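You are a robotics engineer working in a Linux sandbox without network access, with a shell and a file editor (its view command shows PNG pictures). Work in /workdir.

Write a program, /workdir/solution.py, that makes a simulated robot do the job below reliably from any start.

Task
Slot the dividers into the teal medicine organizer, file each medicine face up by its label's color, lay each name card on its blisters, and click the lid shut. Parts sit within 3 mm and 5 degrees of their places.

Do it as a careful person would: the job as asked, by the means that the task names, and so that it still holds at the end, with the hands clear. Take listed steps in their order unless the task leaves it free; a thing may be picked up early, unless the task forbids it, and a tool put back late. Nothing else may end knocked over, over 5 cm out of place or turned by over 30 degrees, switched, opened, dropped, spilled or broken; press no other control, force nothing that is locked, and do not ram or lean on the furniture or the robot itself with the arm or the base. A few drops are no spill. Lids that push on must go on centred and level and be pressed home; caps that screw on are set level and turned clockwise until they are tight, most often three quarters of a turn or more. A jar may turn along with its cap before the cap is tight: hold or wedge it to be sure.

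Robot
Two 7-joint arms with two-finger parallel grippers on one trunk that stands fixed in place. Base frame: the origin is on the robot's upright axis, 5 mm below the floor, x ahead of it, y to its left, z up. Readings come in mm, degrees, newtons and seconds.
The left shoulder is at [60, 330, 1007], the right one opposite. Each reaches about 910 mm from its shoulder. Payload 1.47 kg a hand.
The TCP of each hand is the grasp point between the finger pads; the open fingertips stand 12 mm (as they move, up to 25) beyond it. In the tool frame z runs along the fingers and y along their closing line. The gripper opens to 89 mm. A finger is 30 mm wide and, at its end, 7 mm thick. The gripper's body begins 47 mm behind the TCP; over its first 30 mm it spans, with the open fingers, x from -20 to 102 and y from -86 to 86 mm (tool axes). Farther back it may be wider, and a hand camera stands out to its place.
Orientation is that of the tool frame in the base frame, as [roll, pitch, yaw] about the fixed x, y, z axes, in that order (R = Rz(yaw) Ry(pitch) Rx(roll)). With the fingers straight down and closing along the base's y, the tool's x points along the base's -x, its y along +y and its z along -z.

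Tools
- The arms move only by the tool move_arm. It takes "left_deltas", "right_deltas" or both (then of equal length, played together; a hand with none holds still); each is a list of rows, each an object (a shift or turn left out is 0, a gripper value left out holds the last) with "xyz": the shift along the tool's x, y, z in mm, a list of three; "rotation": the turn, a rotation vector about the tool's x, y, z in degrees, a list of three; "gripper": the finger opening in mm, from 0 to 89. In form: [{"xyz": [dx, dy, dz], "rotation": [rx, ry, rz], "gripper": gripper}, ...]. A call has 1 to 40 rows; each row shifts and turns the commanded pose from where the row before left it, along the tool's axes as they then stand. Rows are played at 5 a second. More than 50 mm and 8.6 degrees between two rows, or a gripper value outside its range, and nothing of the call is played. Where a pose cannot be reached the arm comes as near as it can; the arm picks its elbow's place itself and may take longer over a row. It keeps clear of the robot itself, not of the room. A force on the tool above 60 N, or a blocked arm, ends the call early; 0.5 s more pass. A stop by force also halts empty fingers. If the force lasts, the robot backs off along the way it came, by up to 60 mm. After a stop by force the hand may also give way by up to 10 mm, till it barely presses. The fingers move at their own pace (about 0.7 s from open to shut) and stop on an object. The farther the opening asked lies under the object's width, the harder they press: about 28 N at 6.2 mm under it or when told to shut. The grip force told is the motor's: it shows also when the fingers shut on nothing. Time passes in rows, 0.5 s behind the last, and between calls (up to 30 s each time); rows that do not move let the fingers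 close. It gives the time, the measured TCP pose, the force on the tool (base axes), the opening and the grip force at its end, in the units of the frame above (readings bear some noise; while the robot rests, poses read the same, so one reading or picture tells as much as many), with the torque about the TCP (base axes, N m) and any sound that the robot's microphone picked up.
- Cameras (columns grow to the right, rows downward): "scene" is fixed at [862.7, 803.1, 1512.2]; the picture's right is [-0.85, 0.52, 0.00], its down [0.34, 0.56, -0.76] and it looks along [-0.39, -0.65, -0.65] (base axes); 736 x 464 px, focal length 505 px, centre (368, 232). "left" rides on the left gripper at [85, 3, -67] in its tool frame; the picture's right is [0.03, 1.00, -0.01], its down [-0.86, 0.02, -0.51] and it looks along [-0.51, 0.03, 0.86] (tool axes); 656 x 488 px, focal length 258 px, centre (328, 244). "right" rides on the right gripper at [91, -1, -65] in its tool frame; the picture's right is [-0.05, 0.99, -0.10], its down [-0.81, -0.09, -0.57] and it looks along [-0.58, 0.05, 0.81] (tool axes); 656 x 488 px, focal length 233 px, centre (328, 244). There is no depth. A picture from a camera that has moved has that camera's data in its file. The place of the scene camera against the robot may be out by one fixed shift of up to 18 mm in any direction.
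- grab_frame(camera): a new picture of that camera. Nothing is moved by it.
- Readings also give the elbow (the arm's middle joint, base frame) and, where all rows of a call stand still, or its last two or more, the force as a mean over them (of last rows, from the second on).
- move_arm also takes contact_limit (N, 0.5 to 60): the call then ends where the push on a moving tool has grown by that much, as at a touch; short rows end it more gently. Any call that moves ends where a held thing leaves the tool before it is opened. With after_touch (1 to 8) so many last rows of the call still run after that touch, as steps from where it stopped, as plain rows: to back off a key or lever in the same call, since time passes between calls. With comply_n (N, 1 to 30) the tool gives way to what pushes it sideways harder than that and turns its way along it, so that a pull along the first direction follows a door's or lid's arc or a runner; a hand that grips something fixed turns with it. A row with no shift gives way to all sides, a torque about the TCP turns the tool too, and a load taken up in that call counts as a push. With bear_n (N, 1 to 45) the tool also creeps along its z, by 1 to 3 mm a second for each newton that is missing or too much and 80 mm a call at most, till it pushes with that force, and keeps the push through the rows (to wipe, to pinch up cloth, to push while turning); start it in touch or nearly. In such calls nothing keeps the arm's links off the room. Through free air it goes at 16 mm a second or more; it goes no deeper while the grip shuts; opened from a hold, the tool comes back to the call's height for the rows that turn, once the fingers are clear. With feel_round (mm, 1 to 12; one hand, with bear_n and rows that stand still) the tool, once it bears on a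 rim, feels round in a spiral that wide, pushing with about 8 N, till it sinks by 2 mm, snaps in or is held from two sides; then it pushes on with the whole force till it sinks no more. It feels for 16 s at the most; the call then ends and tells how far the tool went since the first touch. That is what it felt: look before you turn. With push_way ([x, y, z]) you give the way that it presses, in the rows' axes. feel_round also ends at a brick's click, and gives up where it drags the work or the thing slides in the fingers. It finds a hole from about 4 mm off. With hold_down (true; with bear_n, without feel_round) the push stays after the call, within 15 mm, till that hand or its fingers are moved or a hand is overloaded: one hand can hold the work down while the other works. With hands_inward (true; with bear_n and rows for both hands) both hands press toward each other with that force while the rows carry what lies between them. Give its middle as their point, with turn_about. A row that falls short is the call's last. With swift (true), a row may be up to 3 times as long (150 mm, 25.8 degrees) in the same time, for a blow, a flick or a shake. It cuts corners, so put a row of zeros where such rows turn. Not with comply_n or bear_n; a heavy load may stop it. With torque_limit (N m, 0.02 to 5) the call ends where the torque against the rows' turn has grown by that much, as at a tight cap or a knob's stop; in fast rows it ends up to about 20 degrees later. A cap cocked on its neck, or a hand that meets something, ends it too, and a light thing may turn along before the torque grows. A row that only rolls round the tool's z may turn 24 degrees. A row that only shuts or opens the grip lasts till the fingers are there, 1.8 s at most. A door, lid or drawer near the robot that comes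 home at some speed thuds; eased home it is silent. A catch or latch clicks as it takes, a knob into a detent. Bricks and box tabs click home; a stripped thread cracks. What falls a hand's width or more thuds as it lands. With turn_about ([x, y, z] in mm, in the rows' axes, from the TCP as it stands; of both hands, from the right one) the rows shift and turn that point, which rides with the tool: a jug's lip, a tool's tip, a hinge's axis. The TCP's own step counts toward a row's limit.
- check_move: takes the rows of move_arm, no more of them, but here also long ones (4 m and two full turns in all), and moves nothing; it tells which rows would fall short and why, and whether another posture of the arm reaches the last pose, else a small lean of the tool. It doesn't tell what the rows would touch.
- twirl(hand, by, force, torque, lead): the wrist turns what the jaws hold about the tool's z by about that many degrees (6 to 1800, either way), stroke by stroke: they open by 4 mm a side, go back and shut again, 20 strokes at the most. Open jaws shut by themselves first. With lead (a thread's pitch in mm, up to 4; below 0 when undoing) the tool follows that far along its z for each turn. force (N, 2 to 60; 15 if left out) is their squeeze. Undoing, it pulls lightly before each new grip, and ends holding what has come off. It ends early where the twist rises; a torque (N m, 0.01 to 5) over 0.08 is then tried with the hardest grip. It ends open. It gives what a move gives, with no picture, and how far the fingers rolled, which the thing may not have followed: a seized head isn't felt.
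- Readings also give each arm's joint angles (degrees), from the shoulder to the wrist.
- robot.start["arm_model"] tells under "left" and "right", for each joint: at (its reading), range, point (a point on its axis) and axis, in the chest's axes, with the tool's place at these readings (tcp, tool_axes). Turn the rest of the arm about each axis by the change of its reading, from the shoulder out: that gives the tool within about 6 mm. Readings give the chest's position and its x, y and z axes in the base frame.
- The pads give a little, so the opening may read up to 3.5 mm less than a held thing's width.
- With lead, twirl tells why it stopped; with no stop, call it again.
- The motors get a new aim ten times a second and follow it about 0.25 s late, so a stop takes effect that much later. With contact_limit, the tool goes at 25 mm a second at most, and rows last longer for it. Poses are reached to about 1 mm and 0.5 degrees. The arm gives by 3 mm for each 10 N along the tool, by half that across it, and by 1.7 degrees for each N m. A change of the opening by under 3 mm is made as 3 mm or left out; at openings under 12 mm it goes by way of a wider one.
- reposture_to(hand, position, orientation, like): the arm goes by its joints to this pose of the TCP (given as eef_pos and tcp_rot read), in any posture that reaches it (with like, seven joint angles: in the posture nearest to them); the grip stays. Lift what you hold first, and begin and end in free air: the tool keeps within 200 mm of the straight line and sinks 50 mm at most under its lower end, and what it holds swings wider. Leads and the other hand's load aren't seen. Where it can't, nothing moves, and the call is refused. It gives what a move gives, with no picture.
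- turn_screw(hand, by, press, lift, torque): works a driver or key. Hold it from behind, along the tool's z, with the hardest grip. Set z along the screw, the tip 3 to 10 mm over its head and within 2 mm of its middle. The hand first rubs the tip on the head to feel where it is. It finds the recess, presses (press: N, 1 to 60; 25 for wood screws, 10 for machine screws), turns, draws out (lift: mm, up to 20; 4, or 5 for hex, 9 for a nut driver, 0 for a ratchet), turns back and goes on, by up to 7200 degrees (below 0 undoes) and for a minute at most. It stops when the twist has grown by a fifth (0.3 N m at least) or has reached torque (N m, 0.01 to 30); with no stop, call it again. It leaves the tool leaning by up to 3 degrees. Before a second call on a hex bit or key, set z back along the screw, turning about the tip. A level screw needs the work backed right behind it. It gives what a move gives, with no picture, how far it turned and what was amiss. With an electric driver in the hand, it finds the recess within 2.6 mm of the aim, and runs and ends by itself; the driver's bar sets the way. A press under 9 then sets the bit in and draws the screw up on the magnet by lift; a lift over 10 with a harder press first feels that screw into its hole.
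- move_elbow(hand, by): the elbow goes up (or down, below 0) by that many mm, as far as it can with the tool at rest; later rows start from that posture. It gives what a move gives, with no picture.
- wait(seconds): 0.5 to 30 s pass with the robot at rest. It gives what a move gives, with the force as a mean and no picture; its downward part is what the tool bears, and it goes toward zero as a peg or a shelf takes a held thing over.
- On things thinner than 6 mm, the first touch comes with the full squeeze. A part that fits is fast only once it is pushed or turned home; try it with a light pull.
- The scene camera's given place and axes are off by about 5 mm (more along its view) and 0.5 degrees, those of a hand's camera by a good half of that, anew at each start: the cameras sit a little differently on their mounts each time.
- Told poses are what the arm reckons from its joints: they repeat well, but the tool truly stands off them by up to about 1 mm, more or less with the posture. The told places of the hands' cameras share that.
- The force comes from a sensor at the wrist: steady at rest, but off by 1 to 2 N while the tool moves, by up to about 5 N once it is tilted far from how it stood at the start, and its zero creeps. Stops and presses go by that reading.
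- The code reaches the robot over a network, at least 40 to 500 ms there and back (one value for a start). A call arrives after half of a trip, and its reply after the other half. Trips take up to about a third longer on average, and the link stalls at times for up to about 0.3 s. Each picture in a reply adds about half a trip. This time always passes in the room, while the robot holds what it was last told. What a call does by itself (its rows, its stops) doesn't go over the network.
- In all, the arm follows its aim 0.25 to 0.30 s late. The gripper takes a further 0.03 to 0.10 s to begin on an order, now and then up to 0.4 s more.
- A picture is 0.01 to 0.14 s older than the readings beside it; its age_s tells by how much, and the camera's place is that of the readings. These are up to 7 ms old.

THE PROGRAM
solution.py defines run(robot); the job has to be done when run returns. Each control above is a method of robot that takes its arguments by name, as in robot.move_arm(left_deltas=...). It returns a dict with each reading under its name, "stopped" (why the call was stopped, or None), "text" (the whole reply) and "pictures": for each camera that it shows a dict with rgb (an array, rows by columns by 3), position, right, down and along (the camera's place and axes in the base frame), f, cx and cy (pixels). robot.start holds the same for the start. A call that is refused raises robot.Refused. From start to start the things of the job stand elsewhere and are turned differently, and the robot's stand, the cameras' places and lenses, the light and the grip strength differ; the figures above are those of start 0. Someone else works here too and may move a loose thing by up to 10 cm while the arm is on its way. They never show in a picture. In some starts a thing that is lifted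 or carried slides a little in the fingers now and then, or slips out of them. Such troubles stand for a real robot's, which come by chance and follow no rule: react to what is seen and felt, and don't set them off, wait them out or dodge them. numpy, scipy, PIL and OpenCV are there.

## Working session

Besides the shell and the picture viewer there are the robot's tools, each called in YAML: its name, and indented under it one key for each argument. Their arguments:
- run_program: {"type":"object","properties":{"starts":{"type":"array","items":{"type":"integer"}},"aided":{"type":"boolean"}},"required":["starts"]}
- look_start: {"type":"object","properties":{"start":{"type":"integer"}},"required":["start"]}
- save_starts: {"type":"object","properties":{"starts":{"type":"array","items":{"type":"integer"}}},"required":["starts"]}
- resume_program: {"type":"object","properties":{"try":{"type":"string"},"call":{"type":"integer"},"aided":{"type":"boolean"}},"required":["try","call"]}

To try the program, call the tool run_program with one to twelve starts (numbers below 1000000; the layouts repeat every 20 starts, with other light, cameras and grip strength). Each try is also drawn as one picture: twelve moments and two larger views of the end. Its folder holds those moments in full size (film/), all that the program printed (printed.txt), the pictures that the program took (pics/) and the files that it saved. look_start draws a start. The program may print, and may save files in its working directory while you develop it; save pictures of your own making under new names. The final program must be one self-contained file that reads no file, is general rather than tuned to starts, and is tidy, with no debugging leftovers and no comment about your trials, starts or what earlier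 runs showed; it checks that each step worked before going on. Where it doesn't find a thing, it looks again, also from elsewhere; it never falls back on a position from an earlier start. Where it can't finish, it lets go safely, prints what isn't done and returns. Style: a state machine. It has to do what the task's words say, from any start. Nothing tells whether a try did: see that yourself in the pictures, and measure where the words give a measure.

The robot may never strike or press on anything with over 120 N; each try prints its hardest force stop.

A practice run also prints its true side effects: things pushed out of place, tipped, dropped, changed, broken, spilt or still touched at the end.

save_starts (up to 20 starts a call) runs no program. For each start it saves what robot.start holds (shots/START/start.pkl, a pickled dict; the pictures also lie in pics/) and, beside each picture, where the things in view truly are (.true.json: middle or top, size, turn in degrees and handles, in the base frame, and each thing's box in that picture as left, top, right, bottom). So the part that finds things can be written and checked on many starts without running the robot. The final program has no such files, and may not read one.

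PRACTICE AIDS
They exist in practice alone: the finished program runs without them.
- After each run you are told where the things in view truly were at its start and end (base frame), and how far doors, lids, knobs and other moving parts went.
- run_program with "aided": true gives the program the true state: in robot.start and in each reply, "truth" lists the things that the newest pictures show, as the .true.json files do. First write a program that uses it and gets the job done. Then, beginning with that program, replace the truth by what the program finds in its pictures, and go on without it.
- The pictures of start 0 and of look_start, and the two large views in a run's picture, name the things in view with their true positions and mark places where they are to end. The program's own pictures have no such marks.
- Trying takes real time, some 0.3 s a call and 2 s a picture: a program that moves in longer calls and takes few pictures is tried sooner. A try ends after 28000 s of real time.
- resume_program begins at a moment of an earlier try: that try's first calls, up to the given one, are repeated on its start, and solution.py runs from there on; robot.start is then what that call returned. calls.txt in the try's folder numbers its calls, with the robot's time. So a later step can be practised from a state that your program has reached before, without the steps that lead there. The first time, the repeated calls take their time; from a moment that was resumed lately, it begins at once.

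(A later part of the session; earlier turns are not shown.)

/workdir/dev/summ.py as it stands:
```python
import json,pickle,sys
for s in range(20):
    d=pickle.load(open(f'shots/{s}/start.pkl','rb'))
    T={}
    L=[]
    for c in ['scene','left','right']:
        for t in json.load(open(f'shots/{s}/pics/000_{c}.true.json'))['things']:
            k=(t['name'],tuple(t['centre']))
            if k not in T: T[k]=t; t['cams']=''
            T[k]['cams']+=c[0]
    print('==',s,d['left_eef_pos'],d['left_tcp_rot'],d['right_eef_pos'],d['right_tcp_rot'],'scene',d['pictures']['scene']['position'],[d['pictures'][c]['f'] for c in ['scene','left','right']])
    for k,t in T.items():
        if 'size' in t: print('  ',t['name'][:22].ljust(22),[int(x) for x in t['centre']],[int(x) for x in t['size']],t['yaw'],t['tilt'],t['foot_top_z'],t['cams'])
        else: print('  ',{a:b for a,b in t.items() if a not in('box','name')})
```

View /workdir/tmp/a.png

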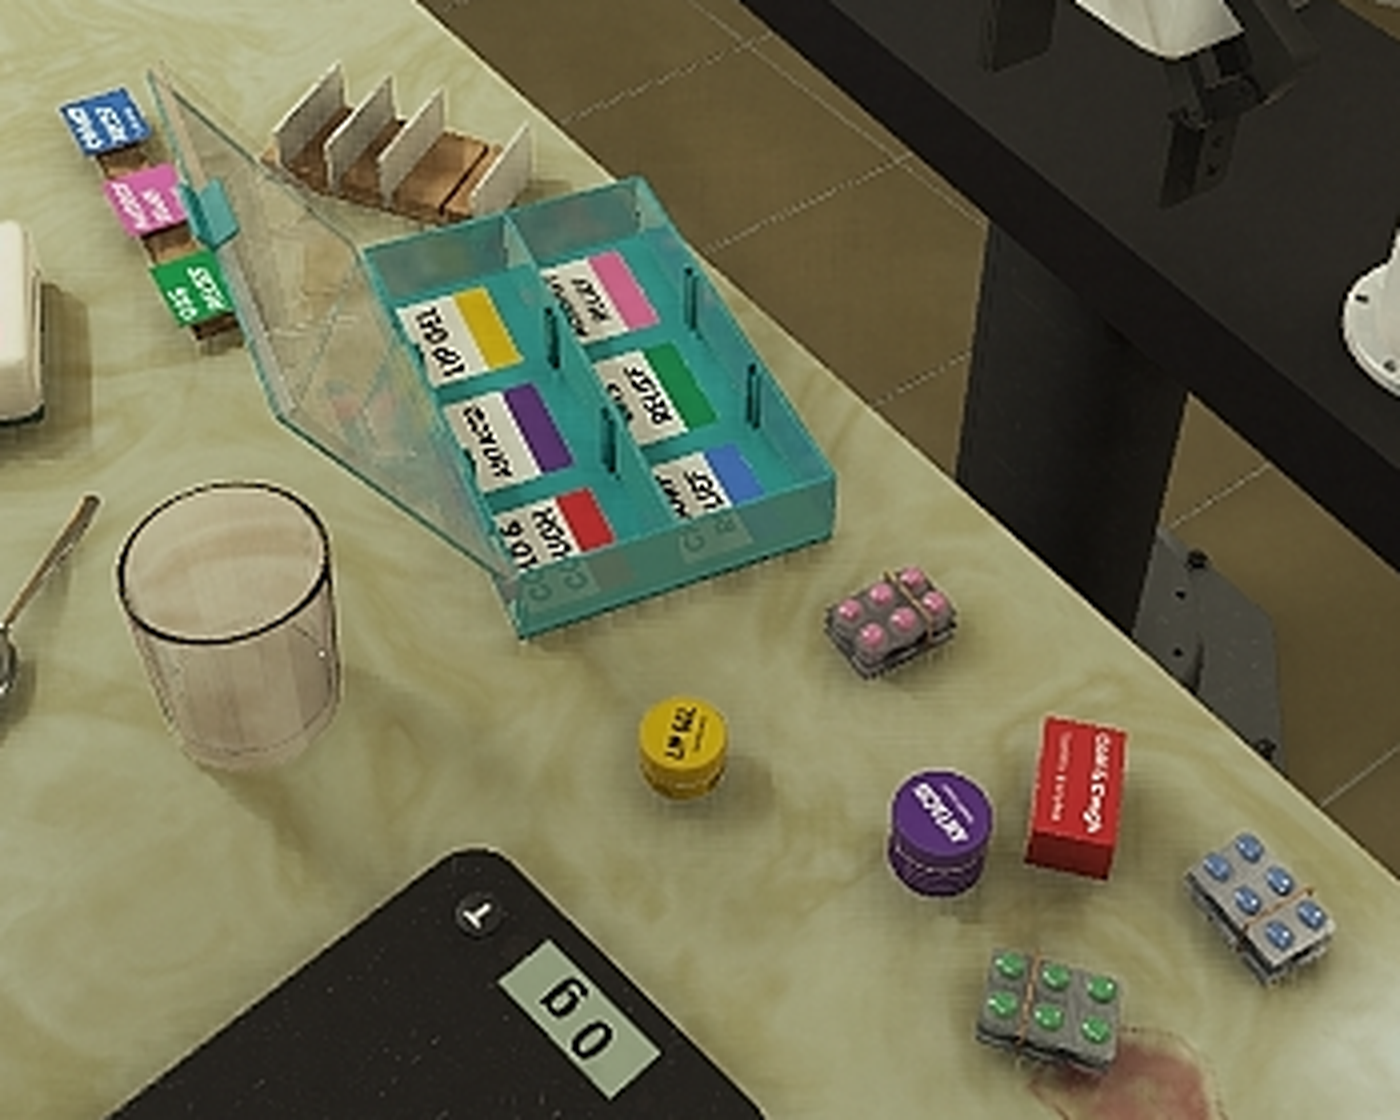

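View /workdir/tmp/b.png

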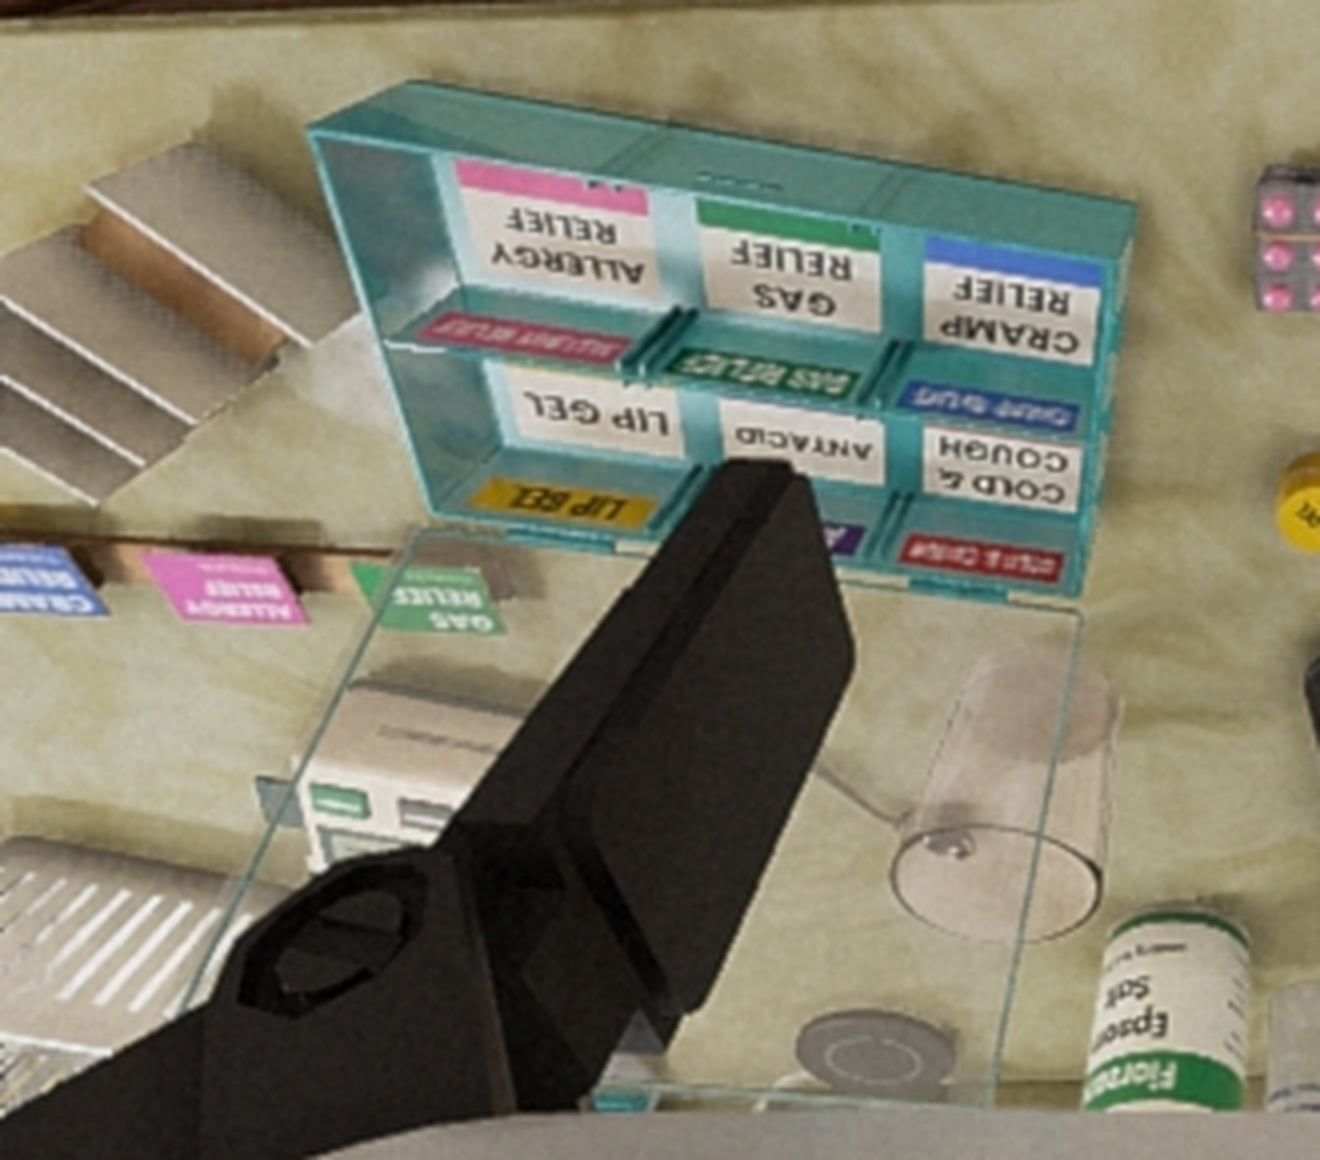

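```bash
cd /workdir && python3 dev/summ.py > tmp/summ.txt; sed -n 120,400p tmp/summ.txt | cut -c1-170
```

```text
== 7 [390.3, 32.3, 1069.2] [-179.9, 0.1, 180.0] [385.5, -339.4, 1091.1] [179.9, 0.1, 180.0] scene [ 710.8 -734.1 1455.6] [511.0, 212.0, 260.9]
   teal medicine organize [371, -79, 840] [230, 151, 42] -99.0 0 [819.0, 861.0] slr
   white divider          [308, -257, 837] [2, 69, 36] 99.0 0 [819.0, 855.0] slr
   white divider          [331, -307, 842] [2, 69, 36] 98.0 0 [824.0, 860.0] slr
   white divider          [335, -338, 842] [2, 69, 36] 98.0 0 [824.0, 860.0] slr
   white divider          [340, -370, 842] [2, 69, 36] 98.0 0 [824.0, 860.0] slr
   cold and cough carton  [470, 172, 831] [54, 32, 24] 124.0 0 [819.0, 843.0] slr
   antacid tub            [522, 263, 835] [38, 38, 32] 34.0 0 [819.0, 851.0] slr
   lip gel pot            [463, 70, 831] [35, 35, 24] -166.0 0 [819.0, 844.0] slr
   blue blister bundle    [395, 158, 830] [48, 32, 21] 138.0 0 [819.0, 840.0] slr
   cramp relief card      [438, -450, 835] [50, 38, 2] -99.0 0 [834.0, 836.0] slr
   green blister bundle   [394, 255, 830] [48, 32, 21] -25.0 0 [819.0, 840.0] slr
   gas relief card        [465, -281, 835] [50, 38, 2] -99.0 0 [834.0, 836.0] slr
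   pink blister bundle    [360, 97, 830] [48, 32, 21] -54.0 0 [819.0, 840.0] slr
   allergy relief card    [451, -366, 835] [50, 38, 2] -99.0 0 [834.0, 836.0] slr
   {'centre': [491.0, -97.0, 931.0], 'handles': [[533.0, -104.0, 1000.0]], 'moves': 'turns', 'axis': [0.15, 0.99, 0.0], 'pivot': [448.0, -91.0, 862.0], 'now': 122.0, 'shu
   divider holder         [333, -323, 827] [128, 60, 15] -82.0 0 [819.0, 834.0] slr
== 8 [395.0, 241.2, 1108.0] [-180.0, 0.0, 180.0] [372.3, -122.0, 1168.9] [180.0, -0.1, 179.9] scene [ 715.6  484.7 1684.5] [491.2, 244.1, 207.7]
   teal medicine organize [475, 32, 845] [230, 151, 42] -87.0 0 [824.0, 866.0] slr
   white divider          [402, -124, 847] [2, 69, 36] 95.0 0 [829.0, 865.0] slr
   white divider          [405, -155, 847] [2, 69, 36] 95.0 0 [829.0, 865.0] slr
   white divider          [407, -187, 847] [2, 69, 36] 95.0 0 [829.0, 865.0] slr
   white divider          [404, -237, 842] [2, 69, 36] 94.0 0 [824.0, 860.0] slr
   cold and cough carton  [444, 213, 836] [54, 32, 24] -169.0 0 [824.0, 848.0] slr
   antacid tub            [374, 282, 840] [38, 38, 32] 11.0 0 [824.0, 856.0] slr
   lip gel pot            [530, 372, 836] [35, 35, 24] 127.0 0 [824.0, 848.0] slr
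   blue blister bundle    [470, 322, 834] [48, 32, 21] -76.0 0 [824.0, 845.0] slr
   cramp relief card      [555, -295, 839] [50, 38, 2] -85.0 0 [839.0, 840.0] slr
   green blister bundle   [547, 205, 834] [48, 32, 21] 146.0 0 [824.0, 845.0] slr
   gas relief card        [539, -124, 839] [50, 38, 2] -85.0 0 [839.0, 840.0] slr
   pink blister bundle    [397, 386, 834] [48, 32, 21] 164.0 0 [824.0, 845.0] slr
   allergy relief card    [547, -209, 839] [50, 38, 2] -85.0 0 [839.0, 840.0] slr
   {'centre': [595.0, 37.0, 935.0], 'handles': [[638.0, 39.0, 1004.0]], 'moves': 'turns', 'axis': [-0.04, 1.0, 0.0], 'pivot': [552.0, 36.0, 867.0], 'now': 122.0, 'shut_op
   divider holder         [406, -171, 831] [128, 60, 15] -85.0 0 [824.0, 839.0] slr
== 9 [376.0, 109.4, 1157.7] [-180.0, 0.0, -180.0] [356.1, -162.7, 1129.6] [180.0, 0.0, -180.0] scene [ 890.9  129.8 1714.6] [587.6, 242.0, 213.8]
   teal medicine organize [430, -10, 844] [230, 151, 42] -87.0 0 [823.0, 865.0] slr
   white divider          [384, -173, 846] [2, 69, 36] 98.0 0 [828.0, 864.0] slr
   white divider          [389, -205, 846] [2, 69, 36] 98.0 0 [828.0, 864.0] slr
   white divider          [393, -236, 846] [2, 69, 36] 98.0 0 [828.0, 864.0] slr
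   white divider          [398, -268, 846] [2, 69, 36] 98.0 0 [828.0, 864.0] slr
   cold and cough carton  [477, 166, 835] [54, 32, 24] -10.0 0 [823.0, 847.0] slr
   antacid tub            [376, 195, 839] [38, 38, 32] -144.0 0 [823.0, 855.0] slr
   lip gel pot            [362, 307, 835] [35, 35, 24] -78.0 0 [823.0, 847.0] slr
   blue blister bundle    [551, 355, 834] [48, 32, 21] 73.0 0 [823.0, 844.0] slr
   cramp relief card      [529, -345, 838] [50, 38, 2] -85.0 0 [838.0, 839.0] slr
   green blister bundle   [376, 373, 834] [48, 32, 21] -109.0 0 [823.0, 844.0] slr
   gas relief card        [516, -192, 838] [50, 38, 2] -85.0 0 [838.0, 839.0] slr
   pink blister bundle    [474, 242, 834] [48, 32, 21] 90.0 0 [823.0, 844.0] slr
   allergy relief card    [523, -268, 838] [50, 38, 2] -85.0 0 [838.0, 839.0] slr
   {'centre': [551.0, -5.0, 934.0], 'handles': [[593.0, -3.0, 1003.0]], 'moves': 'turns', 'axis': [-0.05, 1.0, 0.0], 'pivot': [507.0, -7.0, 866.0], 'now': 122.0, 'shut_op
   divider holder         [391, -221, 831] [128, 60, 15] -82.0 0 [823.0, 838.0] slr
== 10 [390.5, 248.2, 1123.3] [-180.0, 0.1, -179.9] [319.4, -21.0, 1144.8] [180.0, 0.1, -180.0] scene [ 674.3  688.1 1629.8] [438.8, 210.0, 209.1]
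   teal medicine organize [436, 85, 848] [230, 151, 42] -88.0 0 [827.0, 869.0] slr
   white divider          [428, -101, 850] [2, 69, 36] 65.0 0 [832.0, 868.0] slr
   white divider          [414, -130, 850] [2, 69, 36] 65.0 0 [832.0, 868.0] slr
   white divider          [401, -159, 850] [2, 69, 36] 65.0 0 [832.0, 868.0] slr
   white divider          [370, -207, 845] [2, 69, 36] 61.0 0 [827.0, 863.0] slr
   cold and cough carton  [557, 486, 839] [54, 32, 24] 23.0 0 [827.0, 851.0] slr
   antacid tub            [436, 496, 843] [38, 38, 32] 159.0 0 [827.0, 859.0] slr
   lip gel pot            [576, 247, 839] [35, 35, 24] 157.0 0 [827.0, 851.0] slr
   blue blister bundle    [440, 331, 837] [48, 32, 21] 102.0 0 [827.0, 848.0] slr
   cramp relief card      [514, -281, 842] [50, 38, 2] -86.0 0 [842.0, 843.0] slr
   green blister bundle   [510, 272, 837] [48, 32, 21] -130.0 0 [827.0, 848.0] slr
   gas relief card        [501, -109, 842] [50, 38, 2] -86.0 0 [842.0, 843.0] slr
   pink blister bundle    [475, 448, 837] [48, 32, 21] -117.0 0 [827.0, 848.0] slr
   allergy relief card    [508, -195, 842] [50, 38, 2] -86.0 0 [842.0, 843.0] slr
   {'centre': [557.0, 89.0, 938.0], 'handles': [[599.0, 90.0, 1007.0]], 'moves': 'turns', 'axis': [-0.03, 1.0, 0.0], 'pivot': [513.0, 87.0, 870.0], 'now': 122.0, 'shut_op
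   divider holder         [407, -144, 834] [128, 60, 15] -115.0 0 [827.0, 842.0] slr
== 11 [348.0, 180.0, 1158.0] [179.9, 0.0, 180.0] [373.1, -119.1, 1155.1] [-180.0, 0.0, 179.9] scene [ 798.3  404.3 1677.3] [465.8, 251.3, 215.7]
   teal medicine organize [409, 19, 837] [230, 151, 42] -93.0 0 [816.0, 858.0] slr
   white divider          [393, -188, 839] [2, 69, 36] 87.0 0 [821.0, 857.0] slr
   white divider          [391, -220, 839] [2, 69, 36] 87.0 0 [821.0, 857.0] slr
   white divider          [389, -252, 839] [2, 69, 36] -93.0 0 [821.0, 857.0] slr
   white divider          [387, -284, 839] [2, 69, 36] 87.0 0 [821.0, 857.0] slr
   cold and cough carton  [458, 300, 828] [54, 32, 24] 159.0 0 [816.0, 840.0] slr
   antacid tub            [612, 329, 832] [38, 38, 32] -177.0 0 [816.0, 848.0] slr
   lip gel pot            [487, 165, 828] [35, 35, 24] -136.0 0 [816.0, 840.0] slr
   blue blister bundle    [439, 227, 826] [48, 32, 21] -17.0 0 [816.0, 837.0] slr
   cramp relief card      [525, -348, 831] [50, 38, 2] -99.0 0 [830.0, 832.0] slr
   green blister bundle   [450, 376, 826] [48, 32, 21] 163.0 0 [816.0, 837.0] slr
   gas relief card        [552, -178, 831] [50, 38, 2] -99.0 0 [830.0, 832.0] slr
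   pink blister bundle    [527, 234, 826] [48, 32, 21] -88.0 0 [816.0, 837.0] slr
   allergy relief card    [538, -263, 831] [50, 38, 2] -99.0 0 [830.0, 832.0] slr
   {'centre': [530.0, 14.0, 927.0], 'handles': [[573.0, 12.0, 996.0]], 'moves': 'turns', 'axis': [0.04, 1.0, 0.0], 'pivot': [487.0, 16.0, 859.0], 'now': 122.0, 'shut_open
   divider holder         [390, -236, 823] [128, 60, 15] -93.0 0 [816.0, 831.0] slr
== 12 [390.2, 249.0, 1079.5] [-180.0, 0.1, -180.0] [386.9, -561.4, 1090.8] [180.0, 0.0, 180.0] scene [ 283.9 -608.8 1791.1] [637.4, 226.8, 229.1]
   teal medicine organize [553, 94, 831] [230, 151, 42] -82.0 0 [810.0, 852.0] slr
   white divider          [506, -100, 833] [2, 69, 36] 99.0 0 [815.0, 851.0] slr
   white divider          [512, -131, 833] [2, 69, 36] 99.0 0 [815.0, 851.0] slr
   white divider          [517, -163, 833] [2, 69, 36] 99.0 0 [815.0, 851.0] slr
   white divider          [522, -195, 833] [2, 69, 36] 99.0 0 [815.0, 851.0] slr
   cold and cough carton  [656, 273, 822] [54, 32, 24] -148.0 0 [810.0, 834.0] slr
   antacid tub            [472, 398, 826] [38, 38, 32] -178.0 0 [810.0, 842.0] slr
   lip gel pot            [483, 333, 822] [35, 35, 24] -13.0 0 [810.0, 835.0] slr
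   blue blister bundle    [643, 473, 821] [48, 32, 21] 157.0 0 [810.0, 831.0] slr
   cramp relief card      [661, -235, 825] [50, 38, 2] -98.0 0 [824.0, 826.0] slr
   green blister bundle   [579, 348, 821] [48, 32, 21] -116.0 0 [810.0, 831.0] slr
   gas relief card        [683, -80, 825] [50, 38, 2] -98.0 0 [824.0, 826.0] slr
   pink blister bundle    [552, 257, 821] [48, 32, 21] -163.0 0 [810.0, 831.0] slr
   allergy relief card    [672, -157, 825] [50, 38, 2] -98.0 0 [824.0, 826.0] slr
   {'centre': [673.0, 111.0, 922.0], 'handles': [[715.0, 117.0, 991.0]], 'moves': 'turns', 'axis': [-0.14, 0.99, 0.0], 'pivot': [630.0, 105.0, 853.0], 'now': 122.0, 'shut
   softgel blister        [667, -554, 814] [23, 47, 7] -91.0 0 [810.0, 818.0] slr
== 13 [385.3, 256.5, 1091.4] [-180.0, 0.0, -180.0] [370.3, -127.3, 1108.6] [180.0, 0.0, 180.0] scene [ 903.4  560.1 1639.5] [542.7, 222.2, 247.5]
   teal medicine organize [538, 91, 833] [230, 151, 42] -87.0 0 [812.0, 854.0] slr
   white divider          [542, -85, 835] [2, 69, 36] 73.0 0 [817.0, 853.0] slr
   white divider          [532, -116, 835] [2, 69, 36] 73.0 0 [817.0, 853.0] slr
   white divider          [522, -147, 835] [2, 69, 36] 73.0 0 [817.0, 853.0] slr
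   white divider          [513, -177, 835] [2, 69, 36] 73.0 0 [817.0, 853.0] slr
   cold and cough carton  [546, 462, 824] [54, 32, 24] -95.0 0 [812.0, 836.0] slr
   antacid tub            [603, 278, 828] [38, 38, 32] 22.0 0 [812.0, 844.0] slr
   lip gel pot            [462, 454, 824] [35, 35, 24] -110.0 0 [812.0, 837.0] slr
   blue blister bundle    [463, 378, 823] [48, 32, 21] -117.0 0 [812.0, 833.0] slr
   cramp relief card      [686, -240, 827] [50, 38, 2] -69.0 0 [826.0, 828.0] slr
   green blister bundle   [557, 351, 823] [48, 32, 21] -155.0 0 [812.0, 833.0] slr
   gas relief card        [627, -86, 827] [50, 38, 2] -69.0 0 [826.0, 828.0] slr
   pink blister bundle    [522, 270, 823] [48, 32, 21] -149.0 0 [812.0, 833.0] slr
   allergy relief card    [657, -163, 827] [50, 38, 2] -69.0 0 [826.0, 828.0] slr
   divider holder         [527, -131, 820] [128, 60, 15] -107.0 0 [812.0, 827.0] slr
   {'centre': [659.0, 97.0, 924.0], 'handles': [[701.0, 99.0, 993.0]], 'moves': 'turns', 'axis': [-0.05, 1.0, 0.0], 'pivot': [615.0, 95.0, 855.0], 'now': 122.0, 'shut_ope
== 14 [329.7, 211.6, 1135.9] [-179.8, 0.0, -179.8] [376.7, -107.1, 1151.7] [180.0, 0.0, -180.0] scene [ 818.1 -281.9 1701.9] [519.8, 245.4, 259.3]
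   teal medicine organize [523, 134, 847] [230, 151, 42] -84.0 0 [826.0, 868.0] slr
   white divider          [494, -68, 849] [2, 69, 36] 85.0 0 [831.0, 867.0] slr
   white divider          [491, -100, 849] [2, 69, 36] 85.0 0 [831.0, 867.0] slr
   white divider          [489, -132, 849] [2, 69, 36] 85.0 0 [831.0, 867.0] slr
   white divider          [486, -164, 849] [2, 69, 36] 85.0 0 [831.0, 867.0] slr
   cold and cough carton  [559, 299, 838] [54, 32, 24] -177.0 0 [826.0, 850.0] slr
   antacid tub            [457, 379, 842] [38, 38, 32] 27.0 0 [826.0, 858.0] slr
   lip gel pot            [574, 401, 838] [35, 35, 24] 57.0 0 [826.0, 850.0] slr
   blue blister bundle    [644, 499, 836] [48, 32, 21] -65.0 0 [826.0, 847.0] slr
   cramp relief card      [616, -202, 840] [50, 38, 2] -86.0 0 [839.0, 841.0] slr
   green blister bundle   [447, 473, 836] [48, 32, 21] 21.0 0 [826.0, 847.0] slr
   gas relief card        [605, -48, 840] [50, 38, 2] -86.0 0 [839.0, 841.0] slr
   pink blister bundle    [474, 302, 836] [48, 32, 21] 98.0 0 [826.0, 847.0] slr
   allergy relief card    [610, -125, 840] [50, 38, 2] -86.0 0 [839.0, 841.0] slr
   divider holder         [490, -116, 833] [128, 60, 15] -95.0 0 [826.0, 841.0] slr
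   {'centre': [644.0, 146.0, 937.0], 'handles': [[686.0, 150.0, 1006.0]], 'moves': 'turns', 'axis': [-0.1, 1.0, 0.0], 'pivot': [600.0, 141.0, 869.0], 'now': 122.0, 'shut_
== 15 [347.8, 305.2, 1121.8] [-179.9, 0.0, 179.9] [383.2, -81.2, 1086.4] [-180.0, 0.0, 179.9] scene [ 832.9  -13.4 1710. ] [623.5, 226.8, 219.3]
   teal medicine organize [380, 94, 839] [230, 151, 42] -78.0 0 [818.0, 860.0] slr
   white divider          [361, -116, 841] [2, 69, 36] 135.0 0 [823.0, 859.0] slr
   white divider          [383, -138, 841] [2, 69, 36] 135.0 0 [823.0, 859.0] slr
   white divider          [406, -161, 841] [2, 69, 36] 135.0 0 [823.0, 859.0] slr
   white divider          [429, -183, 841] [2, 69, 36] 135.0 0 [823.0, 859.0] slr
   cold and cough carton  [391, 269, 830] [54, 32, 24] -140.0 0 [818.0, 842.0] slr
   antacid tub            [275, 350, 834] [38, 38, 32] 85.0 0 [818.0, 850.0] slr
   lip gel pot            [391, 346, 830] [35, 35, 24] -107.0 0 [818.0, 842.0] slr
   blue blister bundle    [303, 257, 829] [48, 32, 21] 51.0 0 [818.0, 839.0] slr
   cramp relief card      [509, -238, 834] [50, 38, 2] -79.0 0 [833.0, 834.0] slr
   green blister bundle   [499, 462, 829] [48, 32, 21] 19.0 0 [818.0, 839.0] slr
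   gas relief card        [476, -66, 834] [50, 38, 2] -79.0 0 [833.0, 834.0] slr
   pink blister bundle    [325, 437, 829] [48, 32, 21] 32.0 0 [818.0, 839.0] slr
   allergy relief card    [492, -152, 834] [50, 38, 2] -79.0 0 [833.0, 834.0] slr
   divider holder         [395, -149, 826] [128, 60, 15] -45.0 0 [818.0, 833.0] slr
   {'centre': [498.0, 120.0, 930.0], 'handles': [[539.0, 129.0, 999.0]], 'moves': 'turns', 'axis': [-0.22, 0.98, 0.0], 'pivot': [455.0, 110.0, 861.0], 'now': 122.0, 'shut
== 16 [341.2, 191.9, 1173.2] [-180.0, 0.0, -180.0] [428.0, -176.0, 1079.8] [179.9, 0.0, -180.0] scene [ 701.9 -583.4 1551.1] [458.4, 217.7, 236.9]
   teal medicine organize [485, 62, 843] [230, 151, 42] -97.0 0 [822.0, 864.0] slr
   white divider          [442, -167, 845] [2, 69, 36] 110.0 0 [827.0, 863.0] slr
   white divider          [453, -197, 845] [2, 69, 36] 110.0 0 [827.0, 863.0] slr
   white divider          [464, -227, 845] [2, 69, 36] 110.0 0 [827.0, 863.0] slr
   white divider          [476, -257, 845] [2, 69, 36] 110.0 0 [827.0, 863.0] slr
   cold and cough carton  [498, 333, 834] [54, 32, 24] 25.0 0 [822.0, 846.0] slr
   antacid tub            [499, 211, 838] [38, 38, 32] -47.0 0 [822.0, 854.0] slr
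   lip gel pot            [598, 203, 834] [35, 35, 24] 26.0 0 [822.0, 847.0] slr
   blue blister bundle    [471, 434, 833] [48, 32, 21] 40.0 0 [822.0, 843.0] slr
   cramp relief card      [586, -291, 837] [50, 38, 2] -106.0 0 [837.0, 838.0] slr
   green blister bundle   [435, 307, 833] [48, 32, 21] -66.0 0 [822.0, 843.0] slr
   gas relief card        [632, -129, 837] [50, 38, 2] -106.0 0 [837.0, 838.0] slr
   pink blister bundle    [556, 408, 833] [48, 32, 21] 113.0 0 [822.0, 843.0] slr
   allergy relief card    [609, -210, 837] [50, 38, 2] -106.0 0 [837.0, 838.0] slr
   divider holder         [459, -212, 830] [128, 60, 15] -70.0 0 [822.0, 837.0] slr
   card rest              [609, -210, 830] [217, 25, 14] -106.0 0 [822.0, 837.0] slr
== 17 [330.5, 210.3, 1131.0] [-180.0, 0.0, -179.9] [460.7, -43.2, 1106.5] [180.0, 0.0, -180.0] scene [ 602.5 -639.9 1467.5] [509.2, 210.7, 240.0]
   teal medicine organize [461, 117, 839] [230, 151, 42] -108.0 0 [818.0, 860.0] slr
   white divider          [411, -36, 841] [2, 69, 36] -79.0 0 [823.0, 859.0] slr
   white divider          [417, -68, 841] [2, 69, 36] 100.0 0 [823.0, 859.0] slr
   white divider          [423, -99, 841] [2, 69, 36] 100.0 0 [823.0, 859.0] slr
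   white divider          [416, -152, 836] [2, 69, 36] 97.0 0 [818.0, 854.0] slr
   cold and cough carton  [393, 286, 830] [54, 32, 24] 155.0 0 [818.0, 842.0] slr
   antacid tub            [428, 360, 834] [38, 38, 32] 57.0 0 [818.0, 850.0] slr
   lip gel pot            [506, 310, 830] [35, 35, 24] -178.0 0 [818.0, 842.0] slr
   blue blister bundle    [399, 457, 829] [48, 32, 21] -66.0 0 [818.0, 839.0] slr
   cramp relief card      [501, -261, 834] [50, 38, 2] -91.0 0 [833.0, 835.0] slr
   green blister bundle   [532, 356, 829] [48, 32, 21] -28.0 0 [818.0, 839.0] slr
   gas relief card        [503, -93, 834] [50, 38, 2] -91.0 0 [833.0, 835.0] slr
   pink blister bundle    [556, 486, 829] [48, 32, 21] -62.0 0 [818.0, 839.0] slr
   allergy relief card    [502, -177, 834] [50, 38, 2] -91.0 0 [833.0, 835.0] slr
   {'centre': [575.0, 80.0, 930.0], 'handles': [[616.0, 66.0, 999.0]], 'moves': 'turns', 'axis': [0.31, 0.95, 0.0], 'pivot': [534.0, 93.0, 861.0], 'now': 122.0, 'shut_ope
   divider holder         [420, -84, 826] [128, 60, 15] -80.0 0 [818.0, 833.0] slr
== 18 [416.8, 200.5, 1138.3] [179.9, -0.2, -179.9] [433.5, -162.1, 1066.8] [179.8, 0.1, 180.0] scene [ 979.7  758.7 1858.3] [615.6, 212.5, 207.3]
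   teal medicine organize [548, 35, 832] [230, 151, 42] -94.0 0 [811.0, 853.0] slr
   white divider          [437, -177, 829] [2, 69, 36] 101.0 0 [811.0, 847.0] slr
   white divider          [443, -229, 834] [2, 69, 36] 95.0 0 [816.0, 852.0] slr
   white divider          [446, -261, 834] [2, 69, 36] 95.0 0 [816.0, 852.0] slr
   white divider          [449, -293, 834] [2, 69, 36] 95.0 0 [816.0, 852.0] slr
   cold and cough carton  [627, 301, 823] [54, 32, 24] 110.0 0 [811.0, 835.0] slr
   antacid tub            [636, 375, 827] [38, 38, 32] 84.0 0 [811.0, 843.0] slr
   lip gel pot            [491, 223, 823] [35, 35, 24] -3.0 0 [811.0, 835.0] slr
   blue blister bundle    [702, 372, 821] [48, 32, 21] 110.0 0 [811.0, 832.0] slr
   cramp relief card      [540, -339, 825] [50, 38, 2] -129.0 0 [824.0, 825.0] slr
   green blister bundle   [605, 215, 821] [48, 32, 21] -103.0 0 [811.0, 832.0] slr
   gas relief card        [641, -214, 825] [50, 38, 2] -129.0 0 [824.0, 825.0] slr
   pink blister bundle    [522, 382, 821] [48, 32, 21] 62.0 0 [811.0, 832.0] slr
   allergy relief card    [590, -277, 825] [50, 38, 2] -129.0 0 [824.0, 825.0] slr
   divider holder         [445, -245, 818] [128, 60, 15] -85.0 0 [811.0, 826.0] slr
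   card rest              [590, -277, 817] [205, 23, 13] -129.0 0 [811.0, 824.0] slr
== 19 [335.9, 201.6, 1132.9] [179.9, 0.0, 180.0] [372.0, -121.1, 1108.2] [-179.9, 0.1, -180.0] scene [ 486.6 -421.8 1750.9] [475.6, 216.4, 218.2]
   teal medicine organize [436, 56, 847] [230, 151, 42] -90.0 0 [826.0, 868.0] slr
   white divider          [431, -143, 849] [2, 69, 36] 81.0 0 [831.0, 867.0] slr
   white divider          [426, -175, 849] [2, 69, 36] 81.0 0 [831.0, 867.0] slr
   white divider          [421, -207, 849] [2, 69, 36] 81.0 0 [831.0, 867.0] slr
   white divider          [416, -238, 849] [2, 69, 36] 81.0 0 [831.0, 867.0] slr
   cold and cough carton  [378, 314, 838] [54, 32, 24] -82.0 0 [826.0, 850.0] slr
   antacid tub            [516, 337, 842] [38, 38, 32] -6.0 0 [826.0, 858.0] slr
   lip gel pot            [526, 269, 838] [35, 35, 24] -85.0 0 [826.0, 850.0] slr
   blue blister bundle    [416, 465, 836] [48, 32, 21] 81.0 0 [826.0, 847.0] slr
   cramp relief card      [610, -257, 839] [50, 38, 2] -76.0 0 [839.0, 840.0] slr
   green blister bundle   [603, 422, 836] [48, 32, 21] -109.0 0 [826.0, 847.0] slr
   gas relief card        [567, -87, 839] [50, 38, 2] -76.0 0 [839.0, 840.0] slr
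   pink blister bundle    [389, 232, 836] [48, 32, 21] -173.0 0 [826.0, 847.0] slr
   allergy relief card    [588, -172, 839] [50, 38, 2] -76.0 0 [839.0, 840.0] slr
   divider holder         [424, -191, 833] [128, 60, 15] -99.0 0 [826.0, 841.0] slr
   {'centre': [556.0, 56.0, 937.0], 'handles': [[599.0, 56.0, 1006.0]], 'moves': 'turns', 'axis': [0.0, 1.0, 0.0], 'pivot': [513.0, 56.0, 869.0], 'now': 122.0, 'shut_open
```

```bash
cd /workdir && cat > dev/mont.py <<'E'
import sys
from PIL import Image, ImageDraw
def mont(files,cols,out,scale=1.0,labels=None):
    ims=[Image.open(f).convert('RGB') if isinstance(f,str) else f for f in files]
    w=max(i.width for i in ims);h=max(i.height for i in ims)
    w=int(w*scale);h=int(h*scale)
    rows=(len(ims)+cols-1)//cols
    M=Image.new('RGB',(w*cols,h*rows))
    for k,i in enumerate(ims):
        i=i.resize((int(i.width*scale),int(i.height*scale)),Image.LANCZOS)
        d=ImageDraw.Draw(i); 
        lab=str(labels[k]) if labels else (files[k][-30:] if isinstance(files[k],str) else str(k))
        d.rectangle((0,0,6*len(lab)+4,12),fill=(0,0,0)); d.text((2,0),lab,fill=(255,255,0))
        M.paste(i,((k%cols)*w,(k//cols)*h))
    M.save(out)
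if __name__=='__main__':
    mont(sys.argv[4:],int(sys.argv[2]),sys.argv[1],float(sys.argv[3]))
E
python3 dev/mont.py tmp/a.png 3 0.9 $(for i in 1 2 3 4 5 6 7 8 9; do echo shots/$i/pics/000_scene.png; done);python3 dev/mont.py tmp/b.png 3 0.9 $(for i in 10 11 12 13 14 15 16 17 18 19; do echo shots/$i/pics/000_scene.png; done)
```

```text
(no output)
```

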